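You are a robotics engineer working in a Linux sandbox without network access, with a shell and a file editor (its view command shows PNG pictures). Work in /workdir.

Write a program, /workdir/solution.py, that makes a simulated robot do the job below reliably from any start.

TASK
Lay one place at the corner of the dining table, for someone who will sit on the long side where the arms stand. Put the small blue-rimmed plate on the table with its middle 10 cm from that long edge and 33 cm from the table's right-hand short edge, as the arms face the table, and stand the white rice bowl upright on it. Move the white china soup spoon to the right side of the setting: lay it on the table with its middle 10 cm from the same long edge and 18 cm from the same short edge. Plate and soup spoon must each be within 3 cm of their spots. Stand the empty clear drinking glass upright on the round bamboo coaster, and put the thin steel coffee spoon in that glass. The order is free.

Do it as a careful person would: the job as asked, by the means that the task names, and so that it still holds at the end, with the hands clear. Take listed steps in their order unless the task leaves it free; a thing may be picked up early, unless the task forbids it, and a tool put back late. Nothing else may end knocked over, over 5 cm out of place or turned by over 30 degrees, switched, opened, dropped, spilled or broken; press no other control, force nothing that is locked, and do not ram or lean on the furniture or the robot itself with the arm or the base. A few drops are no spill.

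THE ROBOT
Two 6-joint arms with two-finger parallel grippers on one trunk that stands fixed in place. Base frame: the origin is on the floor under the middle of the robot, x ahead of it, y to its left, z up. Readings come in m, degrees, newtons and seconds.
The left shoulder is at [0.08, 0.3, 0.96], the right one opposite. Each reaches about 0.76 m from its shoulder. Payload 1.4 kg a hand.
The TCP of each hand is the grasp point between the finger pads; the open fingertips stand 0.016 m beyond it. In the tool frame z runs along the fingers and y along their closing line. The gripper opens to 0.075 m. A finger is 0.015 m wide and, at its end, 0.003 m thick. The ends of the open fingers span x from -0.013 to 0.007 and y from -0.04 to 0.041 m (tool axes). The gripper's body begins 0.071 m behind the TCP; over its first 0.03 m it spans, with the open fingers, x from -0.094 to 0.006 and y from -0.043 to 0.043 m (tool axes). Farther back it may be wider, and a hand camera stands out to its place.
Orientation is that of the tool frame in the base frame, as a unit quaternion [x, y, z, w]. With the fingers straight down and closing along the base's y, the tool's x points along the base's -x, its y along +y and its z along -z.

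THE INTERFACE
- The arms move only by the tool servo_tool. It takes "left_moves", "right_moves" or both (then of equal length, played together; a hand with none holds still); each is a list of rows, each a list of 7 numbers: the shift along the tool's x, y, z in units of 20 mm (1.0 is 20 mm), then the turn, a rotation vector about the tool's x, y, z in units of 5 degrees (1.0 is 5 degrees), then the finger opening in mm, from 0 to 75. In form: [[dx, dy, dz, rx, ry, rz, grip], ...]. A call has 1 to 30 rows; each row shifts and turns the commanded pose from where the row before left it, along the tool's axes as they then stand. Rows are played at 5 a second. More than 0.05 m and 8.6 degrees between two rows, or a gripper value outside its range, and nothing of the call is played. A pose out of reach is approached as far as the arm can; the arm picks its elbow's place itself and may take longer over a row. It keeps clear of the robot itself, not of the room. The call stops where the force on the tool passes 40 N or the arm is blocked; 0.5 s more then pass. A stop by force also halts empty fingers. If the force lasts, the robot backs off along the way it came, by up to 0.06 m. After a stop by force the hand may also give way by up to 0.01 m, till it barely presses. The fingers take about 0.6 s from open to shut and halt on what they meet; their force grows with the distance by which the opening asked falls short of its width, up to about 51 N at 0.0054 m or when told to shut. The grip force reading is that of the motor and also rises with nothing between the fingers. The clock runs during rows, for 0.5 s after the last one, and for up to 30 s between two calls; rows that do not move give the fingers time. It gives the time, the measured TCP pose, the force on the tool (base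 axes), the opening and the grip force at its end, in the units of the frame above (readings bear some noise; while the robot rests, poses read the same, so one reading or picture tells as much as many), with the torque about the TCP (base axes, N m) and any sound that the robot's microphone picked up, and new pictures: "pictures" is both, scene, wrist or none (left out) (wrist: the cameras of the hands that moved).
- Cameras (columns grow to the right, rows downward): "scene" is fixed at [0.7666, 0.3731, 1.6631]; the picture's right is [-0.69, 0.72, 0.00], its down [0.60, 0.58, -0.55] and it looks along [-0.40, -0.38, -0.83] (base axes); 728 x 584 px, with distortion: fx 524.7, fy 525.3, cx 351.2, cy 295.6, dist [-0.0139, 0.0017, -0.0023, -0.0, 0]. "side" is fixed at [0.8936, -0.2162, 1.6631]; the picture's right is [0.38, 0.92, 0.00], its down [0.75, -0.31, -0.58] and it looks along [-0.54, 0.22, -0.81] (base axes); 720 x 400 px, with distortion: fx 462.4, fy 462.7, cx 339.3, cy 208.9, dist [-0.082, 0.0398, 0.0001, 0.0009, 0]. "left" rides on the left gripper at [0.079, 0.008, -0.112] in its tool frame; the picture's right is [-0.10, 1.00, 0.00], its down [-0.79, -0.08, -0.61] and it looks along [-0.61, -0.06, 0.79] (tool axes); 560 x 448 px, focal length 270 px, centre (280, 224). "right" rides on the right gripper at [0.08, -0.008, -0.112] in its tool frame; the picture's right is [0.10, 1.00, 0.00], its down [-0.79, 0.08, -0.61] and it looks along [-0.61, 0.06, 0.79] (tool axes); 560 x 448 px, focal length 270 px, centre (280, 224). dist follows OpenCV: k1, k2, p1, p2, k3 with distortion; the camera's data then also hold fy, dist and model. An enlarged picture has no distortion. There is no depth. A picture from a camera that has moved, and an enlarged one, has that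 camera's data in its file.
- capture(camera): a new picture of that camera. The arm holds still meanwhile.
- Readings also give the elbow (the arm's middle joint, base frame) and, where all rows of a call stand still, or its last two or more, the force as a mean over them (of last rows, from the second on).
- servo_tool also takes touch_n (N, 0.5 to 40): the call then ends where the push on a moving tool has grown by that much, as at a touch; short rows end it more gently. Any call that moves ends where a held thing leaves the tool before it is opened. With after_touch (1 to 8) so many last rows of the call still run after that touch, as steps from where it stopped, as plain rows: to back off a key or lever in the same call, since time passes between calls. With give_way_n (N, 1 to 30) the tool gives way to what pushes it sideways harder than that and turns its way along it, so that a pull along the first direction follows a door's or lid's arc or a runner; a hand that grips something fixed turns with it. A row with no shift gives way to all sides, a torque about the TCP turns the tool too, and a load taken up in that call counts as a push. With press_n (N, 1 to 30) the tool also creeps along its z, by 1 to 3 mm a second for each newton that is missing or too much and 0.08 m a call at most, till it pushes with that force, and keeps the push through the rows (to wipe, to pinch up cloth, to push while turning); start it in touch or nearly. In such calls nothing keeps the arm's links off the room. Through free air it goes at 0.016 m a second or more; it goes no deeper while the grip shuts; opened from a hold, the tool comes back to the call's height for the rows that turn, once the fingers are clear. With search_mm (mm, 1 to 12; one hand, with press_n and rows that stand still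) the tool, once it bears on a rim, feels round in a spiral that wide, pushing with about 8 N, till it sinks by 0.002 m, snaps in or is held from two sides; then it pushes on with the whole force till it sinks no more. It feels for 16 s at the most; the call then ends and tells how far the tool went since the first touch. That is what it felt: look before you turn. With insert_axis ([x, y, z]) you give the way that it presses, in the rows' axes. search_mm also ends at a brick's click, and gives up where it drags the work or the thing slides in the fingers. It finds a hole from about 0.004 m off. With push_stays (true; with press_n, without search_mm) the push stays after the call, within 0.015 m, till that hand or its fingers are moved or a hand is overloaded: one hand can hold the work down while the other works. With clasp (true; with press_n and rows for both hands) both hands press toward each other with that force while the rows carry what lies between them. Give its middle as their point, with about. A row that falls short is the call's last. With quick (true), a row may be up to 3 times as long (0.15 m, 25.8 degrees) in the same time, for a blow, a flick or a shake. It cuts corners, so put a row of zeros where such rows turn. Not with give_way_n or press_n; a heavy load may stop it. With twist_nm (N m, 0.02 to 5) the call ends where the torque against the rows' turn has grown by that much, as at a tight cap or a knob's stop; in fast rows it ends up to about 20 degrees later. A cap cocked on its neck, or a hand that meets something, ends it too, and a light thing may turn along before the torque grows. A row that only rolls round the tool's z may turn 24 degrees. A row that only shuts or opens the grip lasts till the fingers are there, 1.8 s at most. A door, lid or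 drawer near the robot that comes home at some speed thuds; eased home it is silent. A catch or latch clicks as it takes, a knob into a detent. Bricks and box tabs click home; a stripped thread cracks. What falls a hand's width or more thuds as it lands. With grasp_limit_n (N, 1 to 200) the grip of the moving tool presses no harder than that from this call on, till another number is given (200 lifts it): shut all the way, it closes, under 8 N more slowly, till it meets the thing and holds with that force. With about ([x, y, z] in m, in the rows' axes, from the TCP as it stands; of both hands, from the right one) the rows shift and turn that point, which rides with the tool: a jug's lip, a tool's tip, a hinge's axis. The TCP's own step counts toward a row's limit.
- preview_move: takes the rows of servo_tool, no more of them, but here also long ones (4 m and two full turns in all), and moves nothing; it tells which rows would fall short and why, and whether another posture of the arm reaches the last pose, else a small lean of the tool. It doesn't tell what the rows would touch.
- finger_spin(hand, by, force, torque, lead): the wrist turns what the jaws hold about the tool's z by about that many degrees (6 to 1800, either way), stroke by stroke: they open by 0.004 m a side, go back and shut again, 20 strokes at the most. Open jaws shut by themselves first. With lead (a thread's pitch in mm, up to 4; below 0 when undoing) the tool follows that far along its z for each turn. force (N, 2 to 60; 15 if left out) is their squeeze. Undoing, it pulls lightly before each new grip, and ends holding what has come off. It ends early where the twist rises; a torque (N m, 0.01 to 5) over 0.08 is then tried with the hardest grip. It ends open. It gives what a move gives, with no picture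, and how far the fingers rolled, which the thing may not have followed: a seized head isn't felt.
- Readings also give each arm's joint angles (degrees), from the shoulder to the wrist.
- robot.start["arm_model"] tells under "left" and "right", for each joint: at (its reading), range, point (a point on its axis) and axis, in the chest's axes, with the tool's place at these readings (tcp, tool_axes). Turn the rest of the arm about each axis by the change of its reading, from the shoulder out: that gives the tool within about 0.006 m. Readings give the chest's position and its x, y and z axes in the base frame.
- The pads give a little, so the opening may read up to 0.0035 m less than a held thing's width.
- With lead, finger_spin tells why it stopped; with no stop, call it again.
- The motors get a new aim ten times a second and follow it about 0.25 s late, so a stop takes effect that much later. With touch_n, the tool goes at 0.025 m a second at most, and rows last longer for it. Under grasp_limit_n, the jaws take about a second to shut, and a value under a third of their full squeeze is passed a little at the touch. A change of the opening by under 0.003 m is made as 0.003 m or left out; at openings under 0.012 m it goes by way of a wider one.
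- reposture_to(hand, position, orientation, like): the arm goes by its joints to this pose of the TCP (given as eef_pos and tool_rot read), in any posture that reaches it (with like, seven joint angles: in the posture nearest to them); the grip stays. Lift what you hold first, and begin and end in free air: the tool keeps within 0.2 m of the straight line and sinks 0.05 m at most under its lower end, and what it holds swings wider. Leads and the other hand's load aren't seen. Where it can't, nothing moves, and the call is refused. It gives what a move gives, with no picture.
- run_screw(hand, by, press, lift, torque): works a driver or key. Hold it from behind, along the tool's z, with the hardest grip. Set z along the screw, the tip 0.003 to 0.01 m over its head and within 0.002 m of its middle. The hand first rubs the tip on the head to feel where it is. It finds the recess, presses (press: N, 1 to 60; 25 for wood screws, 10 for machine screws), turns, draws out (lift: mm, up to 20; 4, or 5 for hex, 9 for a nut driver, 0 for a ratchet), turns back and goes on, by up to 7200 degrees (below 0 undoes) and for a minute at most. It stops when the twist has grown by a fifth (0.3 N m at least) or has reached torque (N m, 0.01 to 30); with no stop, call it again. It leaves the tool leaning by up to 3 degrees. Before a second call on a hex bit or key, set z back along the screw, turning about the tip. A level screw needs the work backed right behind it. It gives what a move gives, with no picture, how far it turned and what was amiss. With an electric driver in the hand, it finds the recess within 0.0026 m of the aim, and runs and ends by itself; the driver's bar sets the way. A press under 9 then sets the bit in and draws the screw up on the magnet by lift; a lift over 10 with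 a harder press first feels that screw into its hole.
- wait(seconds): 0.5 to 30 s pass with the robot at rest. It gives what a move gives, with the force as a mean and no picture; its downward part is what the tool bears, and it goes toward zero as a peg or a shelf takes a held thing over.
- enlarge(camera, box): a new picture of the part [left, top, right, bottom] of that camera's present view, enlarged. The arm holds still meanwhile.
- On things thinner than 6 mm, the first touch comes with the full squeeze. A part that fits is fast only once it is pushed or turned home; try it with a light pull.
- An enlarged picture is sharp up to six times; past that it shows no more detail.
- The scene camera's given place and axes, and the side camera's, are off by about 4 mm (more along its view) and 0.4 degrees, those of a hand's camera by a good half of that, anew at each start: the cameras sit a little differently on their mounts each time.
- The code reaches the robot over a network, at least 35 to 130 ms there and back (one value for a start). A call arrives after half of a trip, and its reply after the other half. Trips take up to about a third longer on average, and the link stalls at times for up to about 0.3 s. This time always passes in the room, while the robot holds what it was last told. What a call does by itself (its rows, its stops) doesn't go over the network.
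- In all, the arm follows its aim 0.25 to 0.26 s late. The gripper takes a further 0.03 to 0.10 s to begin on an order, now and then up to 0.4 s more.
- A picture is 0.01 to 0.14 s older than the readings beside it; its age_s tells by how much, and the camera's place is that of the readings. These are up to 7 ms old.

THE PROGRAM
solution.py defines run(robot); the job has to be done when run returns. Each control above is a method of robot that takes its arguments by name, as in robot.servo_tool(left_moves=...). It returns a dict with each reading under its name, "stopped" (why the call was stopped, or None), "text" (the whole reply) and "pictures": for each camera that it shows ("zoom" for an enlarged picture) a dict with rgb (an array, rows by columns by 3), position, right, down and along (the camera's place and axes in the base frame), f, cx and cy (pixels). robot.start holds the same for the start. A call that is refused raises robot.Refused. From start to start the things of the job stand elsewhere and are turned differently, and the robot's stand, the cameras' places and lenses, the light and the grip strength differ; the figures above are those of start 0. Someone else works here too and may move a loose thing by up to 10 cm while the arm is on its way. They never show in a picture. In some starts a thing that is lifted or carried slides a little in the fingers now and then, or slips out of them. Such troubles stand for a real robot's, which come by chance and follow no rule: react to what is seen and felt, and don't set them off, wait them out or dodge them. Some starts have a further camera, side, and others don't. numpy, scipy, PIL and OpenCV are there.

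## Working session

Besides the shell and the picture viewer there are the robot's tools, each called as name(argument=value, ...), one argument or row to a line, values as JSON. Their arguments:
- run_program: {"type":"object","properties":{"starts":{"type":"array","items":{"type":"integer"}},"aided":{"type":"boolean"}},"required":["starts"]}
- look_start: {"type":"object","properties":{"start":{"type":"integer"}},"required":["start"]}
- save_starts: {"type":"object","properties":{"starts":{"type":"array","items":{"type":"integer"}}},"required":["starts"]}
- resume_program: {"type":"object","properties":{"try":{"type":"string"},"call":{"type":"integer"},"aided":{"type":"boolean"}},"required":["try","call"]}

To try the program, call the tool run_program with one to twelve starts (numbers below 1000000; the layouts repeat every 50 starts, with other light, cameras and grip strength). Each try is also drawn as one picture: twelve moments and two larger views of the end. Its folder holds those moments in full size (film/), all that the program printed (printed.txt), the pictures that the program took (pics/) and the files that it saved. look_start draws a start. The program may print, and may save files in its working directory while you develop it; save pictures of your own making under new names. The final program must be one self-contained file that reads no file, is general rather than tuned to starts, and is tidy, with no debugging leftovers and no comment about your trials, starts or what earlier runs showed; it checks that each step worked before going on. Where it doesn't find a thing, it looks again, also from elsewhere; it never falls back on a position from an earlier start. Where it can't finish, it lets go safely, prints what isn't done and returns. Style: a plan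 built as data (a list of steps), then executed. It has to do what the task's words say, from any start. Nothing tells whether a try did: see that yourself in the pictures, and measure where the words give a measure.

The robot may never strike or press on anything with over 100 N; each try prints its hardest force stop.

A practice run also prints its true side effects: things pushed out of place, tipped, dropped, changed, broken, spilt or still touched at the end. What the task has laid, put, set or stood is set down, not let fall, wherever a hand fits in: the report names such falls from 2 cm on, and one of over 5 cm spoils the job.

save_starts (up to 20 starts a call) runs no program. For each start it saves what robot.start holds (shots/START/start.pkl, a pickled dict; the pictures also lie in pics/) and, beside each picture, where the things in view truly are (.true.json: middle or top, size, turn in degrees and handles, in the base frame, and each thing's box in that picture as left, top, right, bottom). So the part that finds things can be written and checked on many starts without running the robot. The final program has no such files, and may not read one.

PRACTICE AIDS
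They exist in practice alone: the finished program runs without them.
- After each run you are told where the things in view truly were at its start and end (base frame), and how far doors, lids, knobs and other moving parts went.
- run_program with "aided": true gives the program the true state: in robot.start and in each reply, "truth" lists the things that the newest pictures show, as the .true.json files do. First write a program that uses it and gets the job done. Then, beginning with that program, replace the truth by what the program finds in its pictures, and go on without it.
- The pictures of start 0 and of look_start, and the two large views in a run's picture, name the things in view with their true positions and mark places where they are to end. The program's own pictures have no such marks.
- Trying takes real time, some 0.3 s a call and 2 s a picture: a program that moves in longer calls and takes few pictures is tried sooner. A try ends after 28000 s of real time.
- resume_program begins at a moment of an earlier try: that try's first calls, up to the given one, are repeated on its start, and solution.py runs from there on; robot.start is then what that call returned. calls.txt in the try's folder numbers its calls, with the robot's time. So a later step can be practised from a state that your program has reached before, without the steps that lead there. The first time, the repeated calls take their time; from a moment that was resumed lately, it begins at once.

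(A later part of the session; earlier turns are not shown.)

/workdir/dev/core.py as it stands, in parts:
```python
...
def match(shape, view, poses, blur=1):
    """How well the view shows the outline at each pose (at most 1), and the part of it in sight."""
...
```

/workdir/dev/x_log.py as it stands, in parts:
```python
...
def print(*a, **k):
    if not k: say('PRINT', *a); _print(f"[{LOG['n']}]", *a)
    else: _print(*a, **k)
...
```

```bash
cd /workdir && python - <<'E'
import glob,re,numpy as np
tot=0;big=[]
for f in sorted(glob.glob('runs/0[1-4]*/log.txt')):
    run=f.split('/')[1]
    if run<'015': continue
    n={'l':0,'r':0}
    for line in open(f):
        m=re.match(r'\[\s*(\d+)\s+[\d.]+\] ([lr]) look (\d+) change \[([^\]]*)\] \[([^\]]*)\]',line)
        if m:
            s=m[2];n[s]+=1
            c=np.array(m[4].split(),float);r=np.array(m[5].split(),float)
            if n[s]>2:
                tot+=1
                if np.linalg.norm(c)>8: big.append((run,m[1],s,n[s],m[3],c,r))
print(tot,len(big))
for b in big: print(*b)
E
sed -n 1,200p parts/2_view.py
```

```text
4551 6
015_start29 66 l 6 43 [-7.9  7.3 -3.4] [ 0.3  0.4 -0.2]
015_start31 31 r 5 100 [-4.7 -2.2 -6.6] [-0.   0.3 -0.1]
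015_start31 125 r 17 33 [5.6 4.  4.2] [ 0.4 -0.2 -0.2]
043_start1047 57 l 3 99 [ -6.6   3.5 -13.6] [ 2.   0.9 -0. ]
043_start1047 113 l 11 43 [ 2.2 -6.3  5.4] [-0.2 -0.5 -0.5]
043_start1047 117 l 12 82 [ 6.1 -3.3  7.7] [-0.6 -0.2  0.2]
# ---------------------------------------------------------------------------------------------
# Pictures, and where they were taken from
# ---------------------------------------------------------------------------------------------

CHANNELS = {
    "white": lambda rgb: rgb.min(-1),
    "grey": lambda rgb: rgb.mean(-1),
    "blue": lambda rgb: rgb[..., 2] - rgb[..., 0],
    "orange": lambda rgb: rgb[..., 0] - rgb[..., 2],
    "joint": lambda rgb: rgb[..., 0] - 0.7 * rgb[..., 1] - 0.3 * rgb[..., 2],
}


def camera_pose(picture):
    axes = np.transpose([picture["right"], picture["down"], picture["along"]])
    return pose(picture["position"], nearest_rotation(axes))


def sample(image, pixels):
    """The image's values at the pixels (..., 2); zero outside it."""
    flat = np.clip(pixels, -9, 9999).astype(np.float32).reshape(-1, 2)
    rows = np.resize(flat, (-(-len(flat) // 1024), 1024, 2))
    values = cv2.remap(image, rows, None, cv2.INTER_LINEAR)
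    return values.reshape((-1,) + image.shape[2:])[:len(flat)].reshape(pixels.shape[:-1] + image.shape[2:])


def edge_field(image, blur, contrast):
    """The image's gradient, saturating towards length 1 above the contrast (levels a pixel)."""
    smooth = cv2.GaussianBlur(image, (0, 0), blur)
    gradient = np.dstack([cv2.Sobel(smooth, cv2.CV_32F, 1, 0), cv2.Sobel(smooth, cv2.CV_32F, 0, 1)]) / 8
    return gradient / np.sqrt((gradient ** 2).sum(-1, keepdims=True) + contrast ** 2)


class View:
    """An undistorted picture with the pose of its camera."""

    def __init__(self, picture, where):
        self.pose = where
        self.focal = np.array([picture["f"], picture.get("fy", picture["f"])])
        self.centre = np.array([picture["cx"], picture["cy"]]) - 0.5
        self.rgb = picture["rgb"].astype(np.float32)
        self.clear = np.ones(self.rgb.shape[:2], np.float32)
        if "dist" in picture:
            lens = np.diag([*self.focal, 1.0])
            lens[:2, 2] = self.centre
            self.rgb, self.clear = (cv2.undistort(image, lens, np.array(picture["dist"], float))
                                    for image in (self.rgb, self.clear))
            self.clear = cv2.erode(np.floor(self.clear + 0.01), np.ones((7, 7)))
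        self.backdrop, self._edges = None, {}

    def against(self, backdrop):
        """A copy that leaves out the edges of the backdrop, which is an older view of the same part."""
        view = copy(self)
        view.clear, view.backdrop, view._edges = self.clear.copy(), backdrop, {}
        return view

    def pixels(self, points, where=None):
        where = self.pose if where is None else where
        local = (points - where[..., None, :3, 3]) @ where[..., :3, :3]
        return local[..., :2] / np.maximum(local[..., 2:], 1e-4) * self.focal + self.centre

    def distance(self, point):
        return length(point - self.pose[:3, 3])

    def hide(self, points):
        """Leaves out the part of the picture that a body with these corners covers."""
        hull = cv2.convexHull(np.clip(self.pixels(points), -5000, 5000).astype(np.int32))
        cv2.fillConvexPoly(self.clear, hull, 0)
        cv2.polylines(self.clear, [hull], True, 0, 7)

    def edges(self, channel, blur, contrast):
        key = channel, blur, contrast
        if key not in self._edges:
            image, share = CHANNELS[channel](self.rgb), self.clear
            field = edge_field(image, blur, contrast)
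            if self.backdrop:
                new = edge_field(image - CHANNELS[channel](self.backdrop.rgb), blur, contrast)
                share = share * np.minimum(length(new) / (length(field) + 1e-6), 1)
            self._edges[key] = field * share[..., None]
        return self._edges[key]

    def top_view(self, image, xs, ys, z):
        """The image as it lies on the level plane at height z; rows follow x, columns y."""
        return sample(image, self.pixels(lattice(xs, ys, [z]))).reshape(len(xs), len(ys), *image.shape[2:])

    @cached_property
    def joints(self):
        """How much each pixel looks like a thin orange tile joint."""
        orange = cv2.GaussianBlur(CHANNELS["joint"](self.rgb), (0, 0), 0.8)
        disc = cv2.getStructuringElement(cv2.MORPH_ELLIPSE, (15, 15))
        return cv2.morphologyEx(orange, cv2.MORPH_TOPHAT, disc) * self.clear


def joint_lines():
    """Points on the tile joints of the table's near part, and the joints' directions there."""
    places = FIRST_JOINT + TILE_PITCH * np.arange(6)
    long = lattice(places[:3], np.arange(0.006, 1.1, 0.007), [0])
    short = lattice(np.arange(0.006, 0.56, 0.007), places, [0])
    return np.vstack([long, short]), np.repeat([[0, 1, 0], [1, 0, 0]], [len(long), len(short)], axis=0)


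def joint_phases(views):
    """The x and y, within one pitch, of a corner that fits the tile joints. The views are in the base frame."""
    raster = np.arange(0.25, 1.0, 0.002), np.arange(-0.8, 0.7, 0.002)
    ridges = sum(np.clip(view.top_view(view.joints, *raster, TABLE_HEIGHT), 0, 25) for view in views)
    phases, found = np.arange(0, TILE_PITCH, 0.001), []
    for axis, places in enumerate(raster):
        profile = gaussian_filter1d(ridges.sum(1 - axis), 1.5) - gaussian_filter1d(ridges.sum(1 - axis), 5)
        joints = phases[:, None] + FIRST_JOINT + TILE_PITCH * np.arange(-6, 6)
        found.append(phases[np.interp(joints, places, profile, 0, 0).sum(1).argmax()])
    return np.array(found)


def corner_contrast(view, corner):
    """How much warmer in colour the tile at the corner is than what lies beyond its two outer sides."""
    def warmth(at):
        pixels = view.pixels(lattice(*[np.arange(0.015, FIRST_JOINT - 0.01, 0.005)] * 2, [0]) + [*at, TABLE_HEIGHT])
        seen = sample(view.clear, pixels) > 0.99
        return np.median(CHANNELS["orange"](sample(view.rgb, pixels)[seen])) if seen.any() else 0, seen.mean()

    inside, inside_seen = warmth(corner)
    return sum((inside - outside) * min(inside_seen, outside_seen, 0.3)
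               for outside, outside_seen in map(warmth, corner - FIRST_JOINT * np.eye(2)))


def find_corner(fixed, from_hands):
    """The table's near right corner (x, y), from views whose poses are in the base frame."""
    corners = joint_phases(fixed) + TILE_PITCH * lattice(np.arange(3), np.arange(-4, 0))
    return max(corners, key=lambda corner: sum(corner_contrast(view, corner) for view in fixed + from_hands))


def register(view, spread, farthest):
    """Fits the view's pose to the tile joints up to a distance.

    spread is the covariance of the present pose's error. Returns the change of the pose, the
    covariance that remains and the number of joint points that fit.
    """
    points, directions = joint_lines()
    margin, distance = np.abs(view.pixels(points) - view.centre) - view.centre, view.distance(points)
    keep = (margin < 30).all(1) & (distance > 0.07) & (distance < farthest)
    points, directions, distance = points[keep], directions[keep], distance[keep]
    if len(points) < 2:
        return np.zeros(6), spread, 0
    first, root = view.pose, np.linalg.cholesky(spread)

    guesses = np.random.default_rng(0).normal(0, 1.3, (8000, 6)) @ root.T
    ridge = cv2.GaussianBlur(np.clip(view.joints - 8, 0, 20), (0, 0), 3)
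    scores = [sample(ridge, view.pixels(points[::2], nudged(first, batch))) @ (1 / distance[::2])
              for batch in batches(guesses, 500)]
    change = guesses[np.concatenate(scores).argmax()]

    def misfit(change):
        return ((view.pixels(points[found], nudged(first, change)) - seen) * normals[found]).sum(1)

    def residuals(change):
        error = misfit(change)
        return np.r_[np.sign(error) * scale * np.sqrt(np.log1p((error / scale) ** 2)), np.linalg.solve(root, change)]

    for span in (10, 5, 3):
        now = nudged(first, change)
        pixels = view.pixels(points, now)
        normals = unit(view.pixels(points + 1e-3 * directions, now) - pixels)[:, ::-1] * [-1, 1]
        steps = np.arange(-span - 5, span + 5.1, 0.5)
        across = pixels[:, None] + steps[:, None] * normals[:, None]
        profiles = sample(view.joints, across)
        best = np.where(np.abs(steps) <= span, profiles, 0).argmax(1)
        peak = profiles[np.arange(len(points)), best]
        found = (peak > 14) & (sample(view.clear, across).min(1) > 0.5)
        weights = np.maximum(profiles - peak[:, None] / 2, 0) * (np.abs(steps - steps[best, None]) <= 6)
        offsets = weights[found] @ steps / weights[found].sum(1)
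        seen, scale = pixels[found] + offsets[:, None] * normals[found], max(0.5, span / 8)
        solution = least_squares(residuals, change, x_scale=np.sqrt(np.diag(spread)))
        change = solution.x
    return change, inverse(solution.jac.T @ solution.jac), int((np.abs(misfit(change)) < 1).sum())
```

```bash
cd /workdir && cat dev/show.py | head -40; cat dev/x_log.py | head -120; python dev/show.py 043_start1047 "57,61,85,113,117,123" 3 520
```

```text
import sys,pickle; sys.path.insert(0,'/workdir/dev')
import lib
from core import *
def load(run):
    D=pickle.load(open(f'/workdir/runs/{run}/log.pkl','rb'))
    for e in D['views']:
        v=View.__new__(View); v.pose,v.focal,v.centre=e['pose'],e['focal'],e['centre']
        v.rgb=cv2.imdecode(e['jpg'],1).astype(np.float32); v.clear=cv2.imdecode(e['clear'],0).astype(np.float32); v._edges={}; v.backdrop=None; e['view']=v
    return D
def draw(im,v,name,where,col,k=1):
    sh=SHAPES[name]
    if sh.faces_camera: where=where@pose(axes=turn('z',heading(place(inverse(where),v.pose[None,:3,3])[0])))
    for st in sh.outline:
        for p in v.pixels(place(where,st.points))[::2]: cv2.circle(im,tuple(np.clip((p+.5)*k-.5,-9e3,9e3).round().astype(int).tolist()),1,col,-1)
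def overlay(e,w=560):
    v=e['view']; k=w/v.rgb.shape[1]; im=cv2.resize(v.rgb,None,fx=k,fy=k,interpolation=cv2.INTER_AREA).astype(np.uint8)
    for n,where in e['things'].items(): draw(im,v,n,where,(0,255,0),k)
    for h,(T,ld,w) in e['hands'].items():
        if ld: draw(im,v,ld[0],T@inverse(ld[1]),(255,0,0),k)
    cv2.putText(im,f"{e['n']} {e['tag'][:14]}",(5,18),0,.55,(255,255,0),2)
    return im
if __name__=='__main__':
    D=load(sys.argv[1]); f=sys.argv[2].split(',')
    E=[e for e in D['views'] if any((x.isdigit() and int(x)==e['n']) or (not x.isdigit() and e['tag'].startswith(x)) for x in f)]
    lib.save('g.png',lib.grid([overlay(e,int(sys.argv[4]) if len(sys.argv)>4 else 560) for e in E],int(sys.argv[3]) if len(sys.argv)>3 else 3))


# ---- development logging (not part of the final program)
import pickle, sys, time, traceback
np.set_printoptions(precision=1, suppress=True, linewidth=220)
NAMES = {'plate':'small plate','bowl':'child rice bowl','coaster':'bamboo coaster','glass':'juice glass','soup spoon':'china spoon','coffee spoon':'coffee spoon'}
LOG = dict(views=[], sends=[], truth={}, n=0, t=0, corner=None, scene=None)
OUT = open('log.txt', 'w'); _print = print
def say(*a): _print(f"[{LOG['n']:3d} {LOG['t']:5.1f}]", *a, file=OUT, flush=True)
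def callers(): return '<'.join([f.name for f in traceback.extract_stack()[::-1] if f.name not in ('callers', '_sent', 'send', 'play', 'follow', 'call', '_send', '_init', 'wrapped', '_look', '_zoom', '_follow', '_confirm', '_find', '_take', '<lambda>', '<listcomp>')][:3])
class Spy:
    def __init__(s, robot): s._r = robot; s.start = robot.start; s.Refused = robot.Refused; s.take(robot.start)
    def take(s, r):
        LOG['t'] = r.get('t', LOG['t']); LOG['last'] = r
        th = r.get('truth') or []
        if isinstance(th, dict): th = th.get('things', [])
        for t in th:
            if t['name'] == 'garlic clove': continue
            if t['name'] == 'tea cup': t = dict(t, name=f"tea cup {round(t['yaw'] / 40)}")
            old = LOG['truth'].get(t['name']); LOG['truth'][t['name']] = dict(t, n=LOG['n'])
            held = [NAMES[a.load.name] for a in LOG['scene'].arms if a.load] if LOG['scene'] else []
            if old and t['name'] not in held and 'centre' in t and length(np.array(t['centre']) - old['centre']) > .004: say('MOVED', t['name'], f"since {old['n']}", (np.array(t['centre']) - old['centre']) * 1e3, 'yaw', old['yaw'], t['yaw'], 'tilt', t['tilt'])
        if r.get('stopped'): say('STOPPED', r['stopped'])
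    def __getattr__(s, k):
        def call(**a):
            LOG['n'] += 1; r = getattr(s._r, k)(**a); s.take(r); return r
        return call
def true(name):
    t = LOG['truth'].get(NAMES[name])
    if not t or LOG['corner'] is None: return ''
    return f"true@{t['n']} {(np.array(t['centre']) - [*LOG['corner'], .76]) * 1e3} yaw {t['yaw']} tilt {t['tilt']} foot {(t['foot_top_z'][0]-.76)*1e3:.0f}"
def keep(tag, views):
    sc = LOG['scene']
    for v in views:
        LOG['views'].append(dict(tag=tag, n=LOG['n'], jpg=cv2.imencode('.png', v.rgb.astype(np.uint8))[1], pose=v.pose, focal=v.focal, centre=v.centre, clear=cv2.imencode('.png', v.clear.astype(np.uint8))[1],
            things=dict(sc.things) if sc else {}, truth=dict(LOG['truth']), hands={a.side: (a.hand, a.load and (a.load.name, a.load.hand), a.width) for a in sc.arms} if sc else {}))
def wrap(cls, name, after):
    f = getattr(cls, name) if cls else globals()[name]
    def wrapped(*a, **k):
        r = f(*a, **k); after(r, *a, **k); return r
    if cls: setattr(cls, name, wrapped)
    else: globals()[name] = wrapped
def _corner(r, *a):
    t = LOG['truth'].get('bamboo coaster'); LOG['corner'] = np.round(np.array(t['centre'][:2]) - [.24, .36], 2) if t else r; say('corner', r * 1e3, LOG['corner'] * 1e3)
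wrap(None, 'find_corner', _corner)
wrap(Scene, '__init__', lambda r, s, *a: LOG.update(scene=s))
def _follow(r, a, path, pace):
    miss = difference(a.hand_at(path[-1]), a.hand); f = LOG['last']
    LOG['sends'].append(dict(side=a.side, who=callers(), aim=a.aim, q=a.angles, lead=a.lead, sag=a.sag, droop=a.droop(a.angles), load=a.load and a.load.name, weight=a.load and a.load.weight, goal=path[-1], n=LOG['n']))
    say(a.side[0], callers(), 'at', a.hand[:3, 3] * 1e3, 'miss', miss[:3] * 1e3, np.degrees(miss[3:]), f'w {a.width*1e3:.1f}', 'F', f[a.side + '_ft_force'], *[f[k] for k in f if 'sound' in k or 'heard' in k])
wrap(Arm, 'follow', _follow)
wrap(Arm, 'grip', lambda r, a, o, **k: say(a.side[0], 'grip', o, f'w {a.width*1e3:.1f}', 'N', LOG['last'][a.side + '_gripper_force'], 'at', a.hand[:3, 3] * 1e3))
def _reg(r, *a): LOG['reg'] = r
wrap(None, 'register', _reg)
def _look(v, a):
    c, C, n = LOG['reg']; say(a.side[0], 'look', n, 'change', c[:3] * 1e3, np.degrees(c[3:]), 'sd', np.sqrt(np.diag(C))[:3] * 1e3); keep('look ' + callers(), [v])
wrap(Arm, 'look', _look)
wrap(Scene, 'zoom', lambda r, s, *a: keep('zoom ' + callers(), r))
def _refine(r, shape, views, start, *a): LOG['refined'] = r
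wrap(None, 'refine', _refine)
def _confirm(ok, s, n, views):
    w = LOG['refined']; say('   confirm', callers(), n, 'OK' if ok else 'NO', w[:3, 3] * 1e3, f'{heading(w[:3, 0]):.0f}', np.round([np.ravel(match(shape_at(n, w), v, w[None])) for v in views], 2).tolist(), true(n))
wrap(Scene, 'confirm', _confirm); wrap(Scene, 'shows', _confirm)
def _find(w, s, n, views, *a):
    if w is None: say('   find', n, None, true(n))
    else: say('   find', n, w[:3, 3] * 1e3, f'{heading(w[:3, 0]):.0f}', np.round(evidence(shape_at(n, w), views, w), 2).tolist(), true(n))
wrap(Scene, 'find', _find)
wrap(None, 'leaning_match', lambda r, *a: say('   leaning', f'{r[0]:.2f}', f'heading {heading(-r[1][:3, 2]):.0f} tilt {np.degrees(np.arcsin(r[1][2, 2])):.0f}', true('coffee spoon')))
def print(*a, **k):
    if not k: say('PRINT', *a); _print(f"[{LOG['n']}]", *a)
    else: _print(*a, **k)
wrap(Scene, 'notice_moves', lambda r, *a: r and say('PRINT noticed a move'))
def _plan(m, s, name, pl):
    if m: say('PLAN', name, m.arm.side, f'cost {m.cost:.1f}', 'direct' if m.places is pl else 'RELAY', 'q', np.degrees(m.arm.angles_for(m.source @ GRIPS[name].hands[m.grip])), '->', np.degrees(m.arm.angles_for(m.target @ GRIPS[name].hands[m.grip])))
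    else: say('PLAN', name, None)
wrap(None, 'plan_move', _plan)
_take = take
def take(scene, move):
    if move.name == 'coffee spoon' and not LOG.get('empty') and EMPTY_LOOKS:
        LOG['empty'] = 1; V = [v for a in scene.arms for v in look_from_above(scene, a, LOOKOUTS[0][a.side])]; scene.find_in_glass(scene.zoom() + V)
    _take(scene, move)
EMPTY_LOOKS = False
wrap(Arm, 'press', lambda r, a, d: say('   sank', f'{r*1e3:.1f}'))
HH = {'plate':.0113,'bowl':.028,'glass':.0427,'soup spoon':.009,'coffee spoon':.005}
def inhand(a):
    t = LOG['truth'].get(NAMES[a.load.name])
    if not t or LOG['corner'] is None: return np.zeros(3), -1
    c = np.array(t['centre']) - [*LOG['corner'], .76]
    return (place(inverse(a.hand), c[None])[0] - place(inverse(a.load.hand), HH[a.load.name] * UP[None])[0]) * 1e3, t['n']
def _sent(r, a, rows, **k):
    if not (a.load and a.load.weight) or 'let_go' in callers(): LOG['off'] = np.zeros(3); return
    d, n = inhand(a)
    if n == LOG['n'] and length(d - LOG.get('off', 0)) > 7: say('TRUESLIDE', a.load.name, callers(), d, f'w {a.width*1e3:.1f}', true(a.load.name)); LOG['off'] = d
wrap(Arm, 'send', _sent)
def _agree(r, *a): LOG['agree'] = r
wrap(None, 'agreement', _agree)
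_fs = follow_slide
def follow_slide(scene, arm, views):
    before = inhand(arm)[0]; r = _fs(scene, arm, views); after = inhand(arm)[0]; LOG['off'] = after
    say('SLIDE' if r else '   firm', arm.load.name, before, '->', after, f"best {LOG['agree'].max():.2f}"); return r
_run = run
def run(robot):
    try: _run(Spy(robot))
    finally: pickle.dump({k: LOG[k] for k in ('views', 'sends', 'corner')}, open('log.pkl', 'wb'))
```

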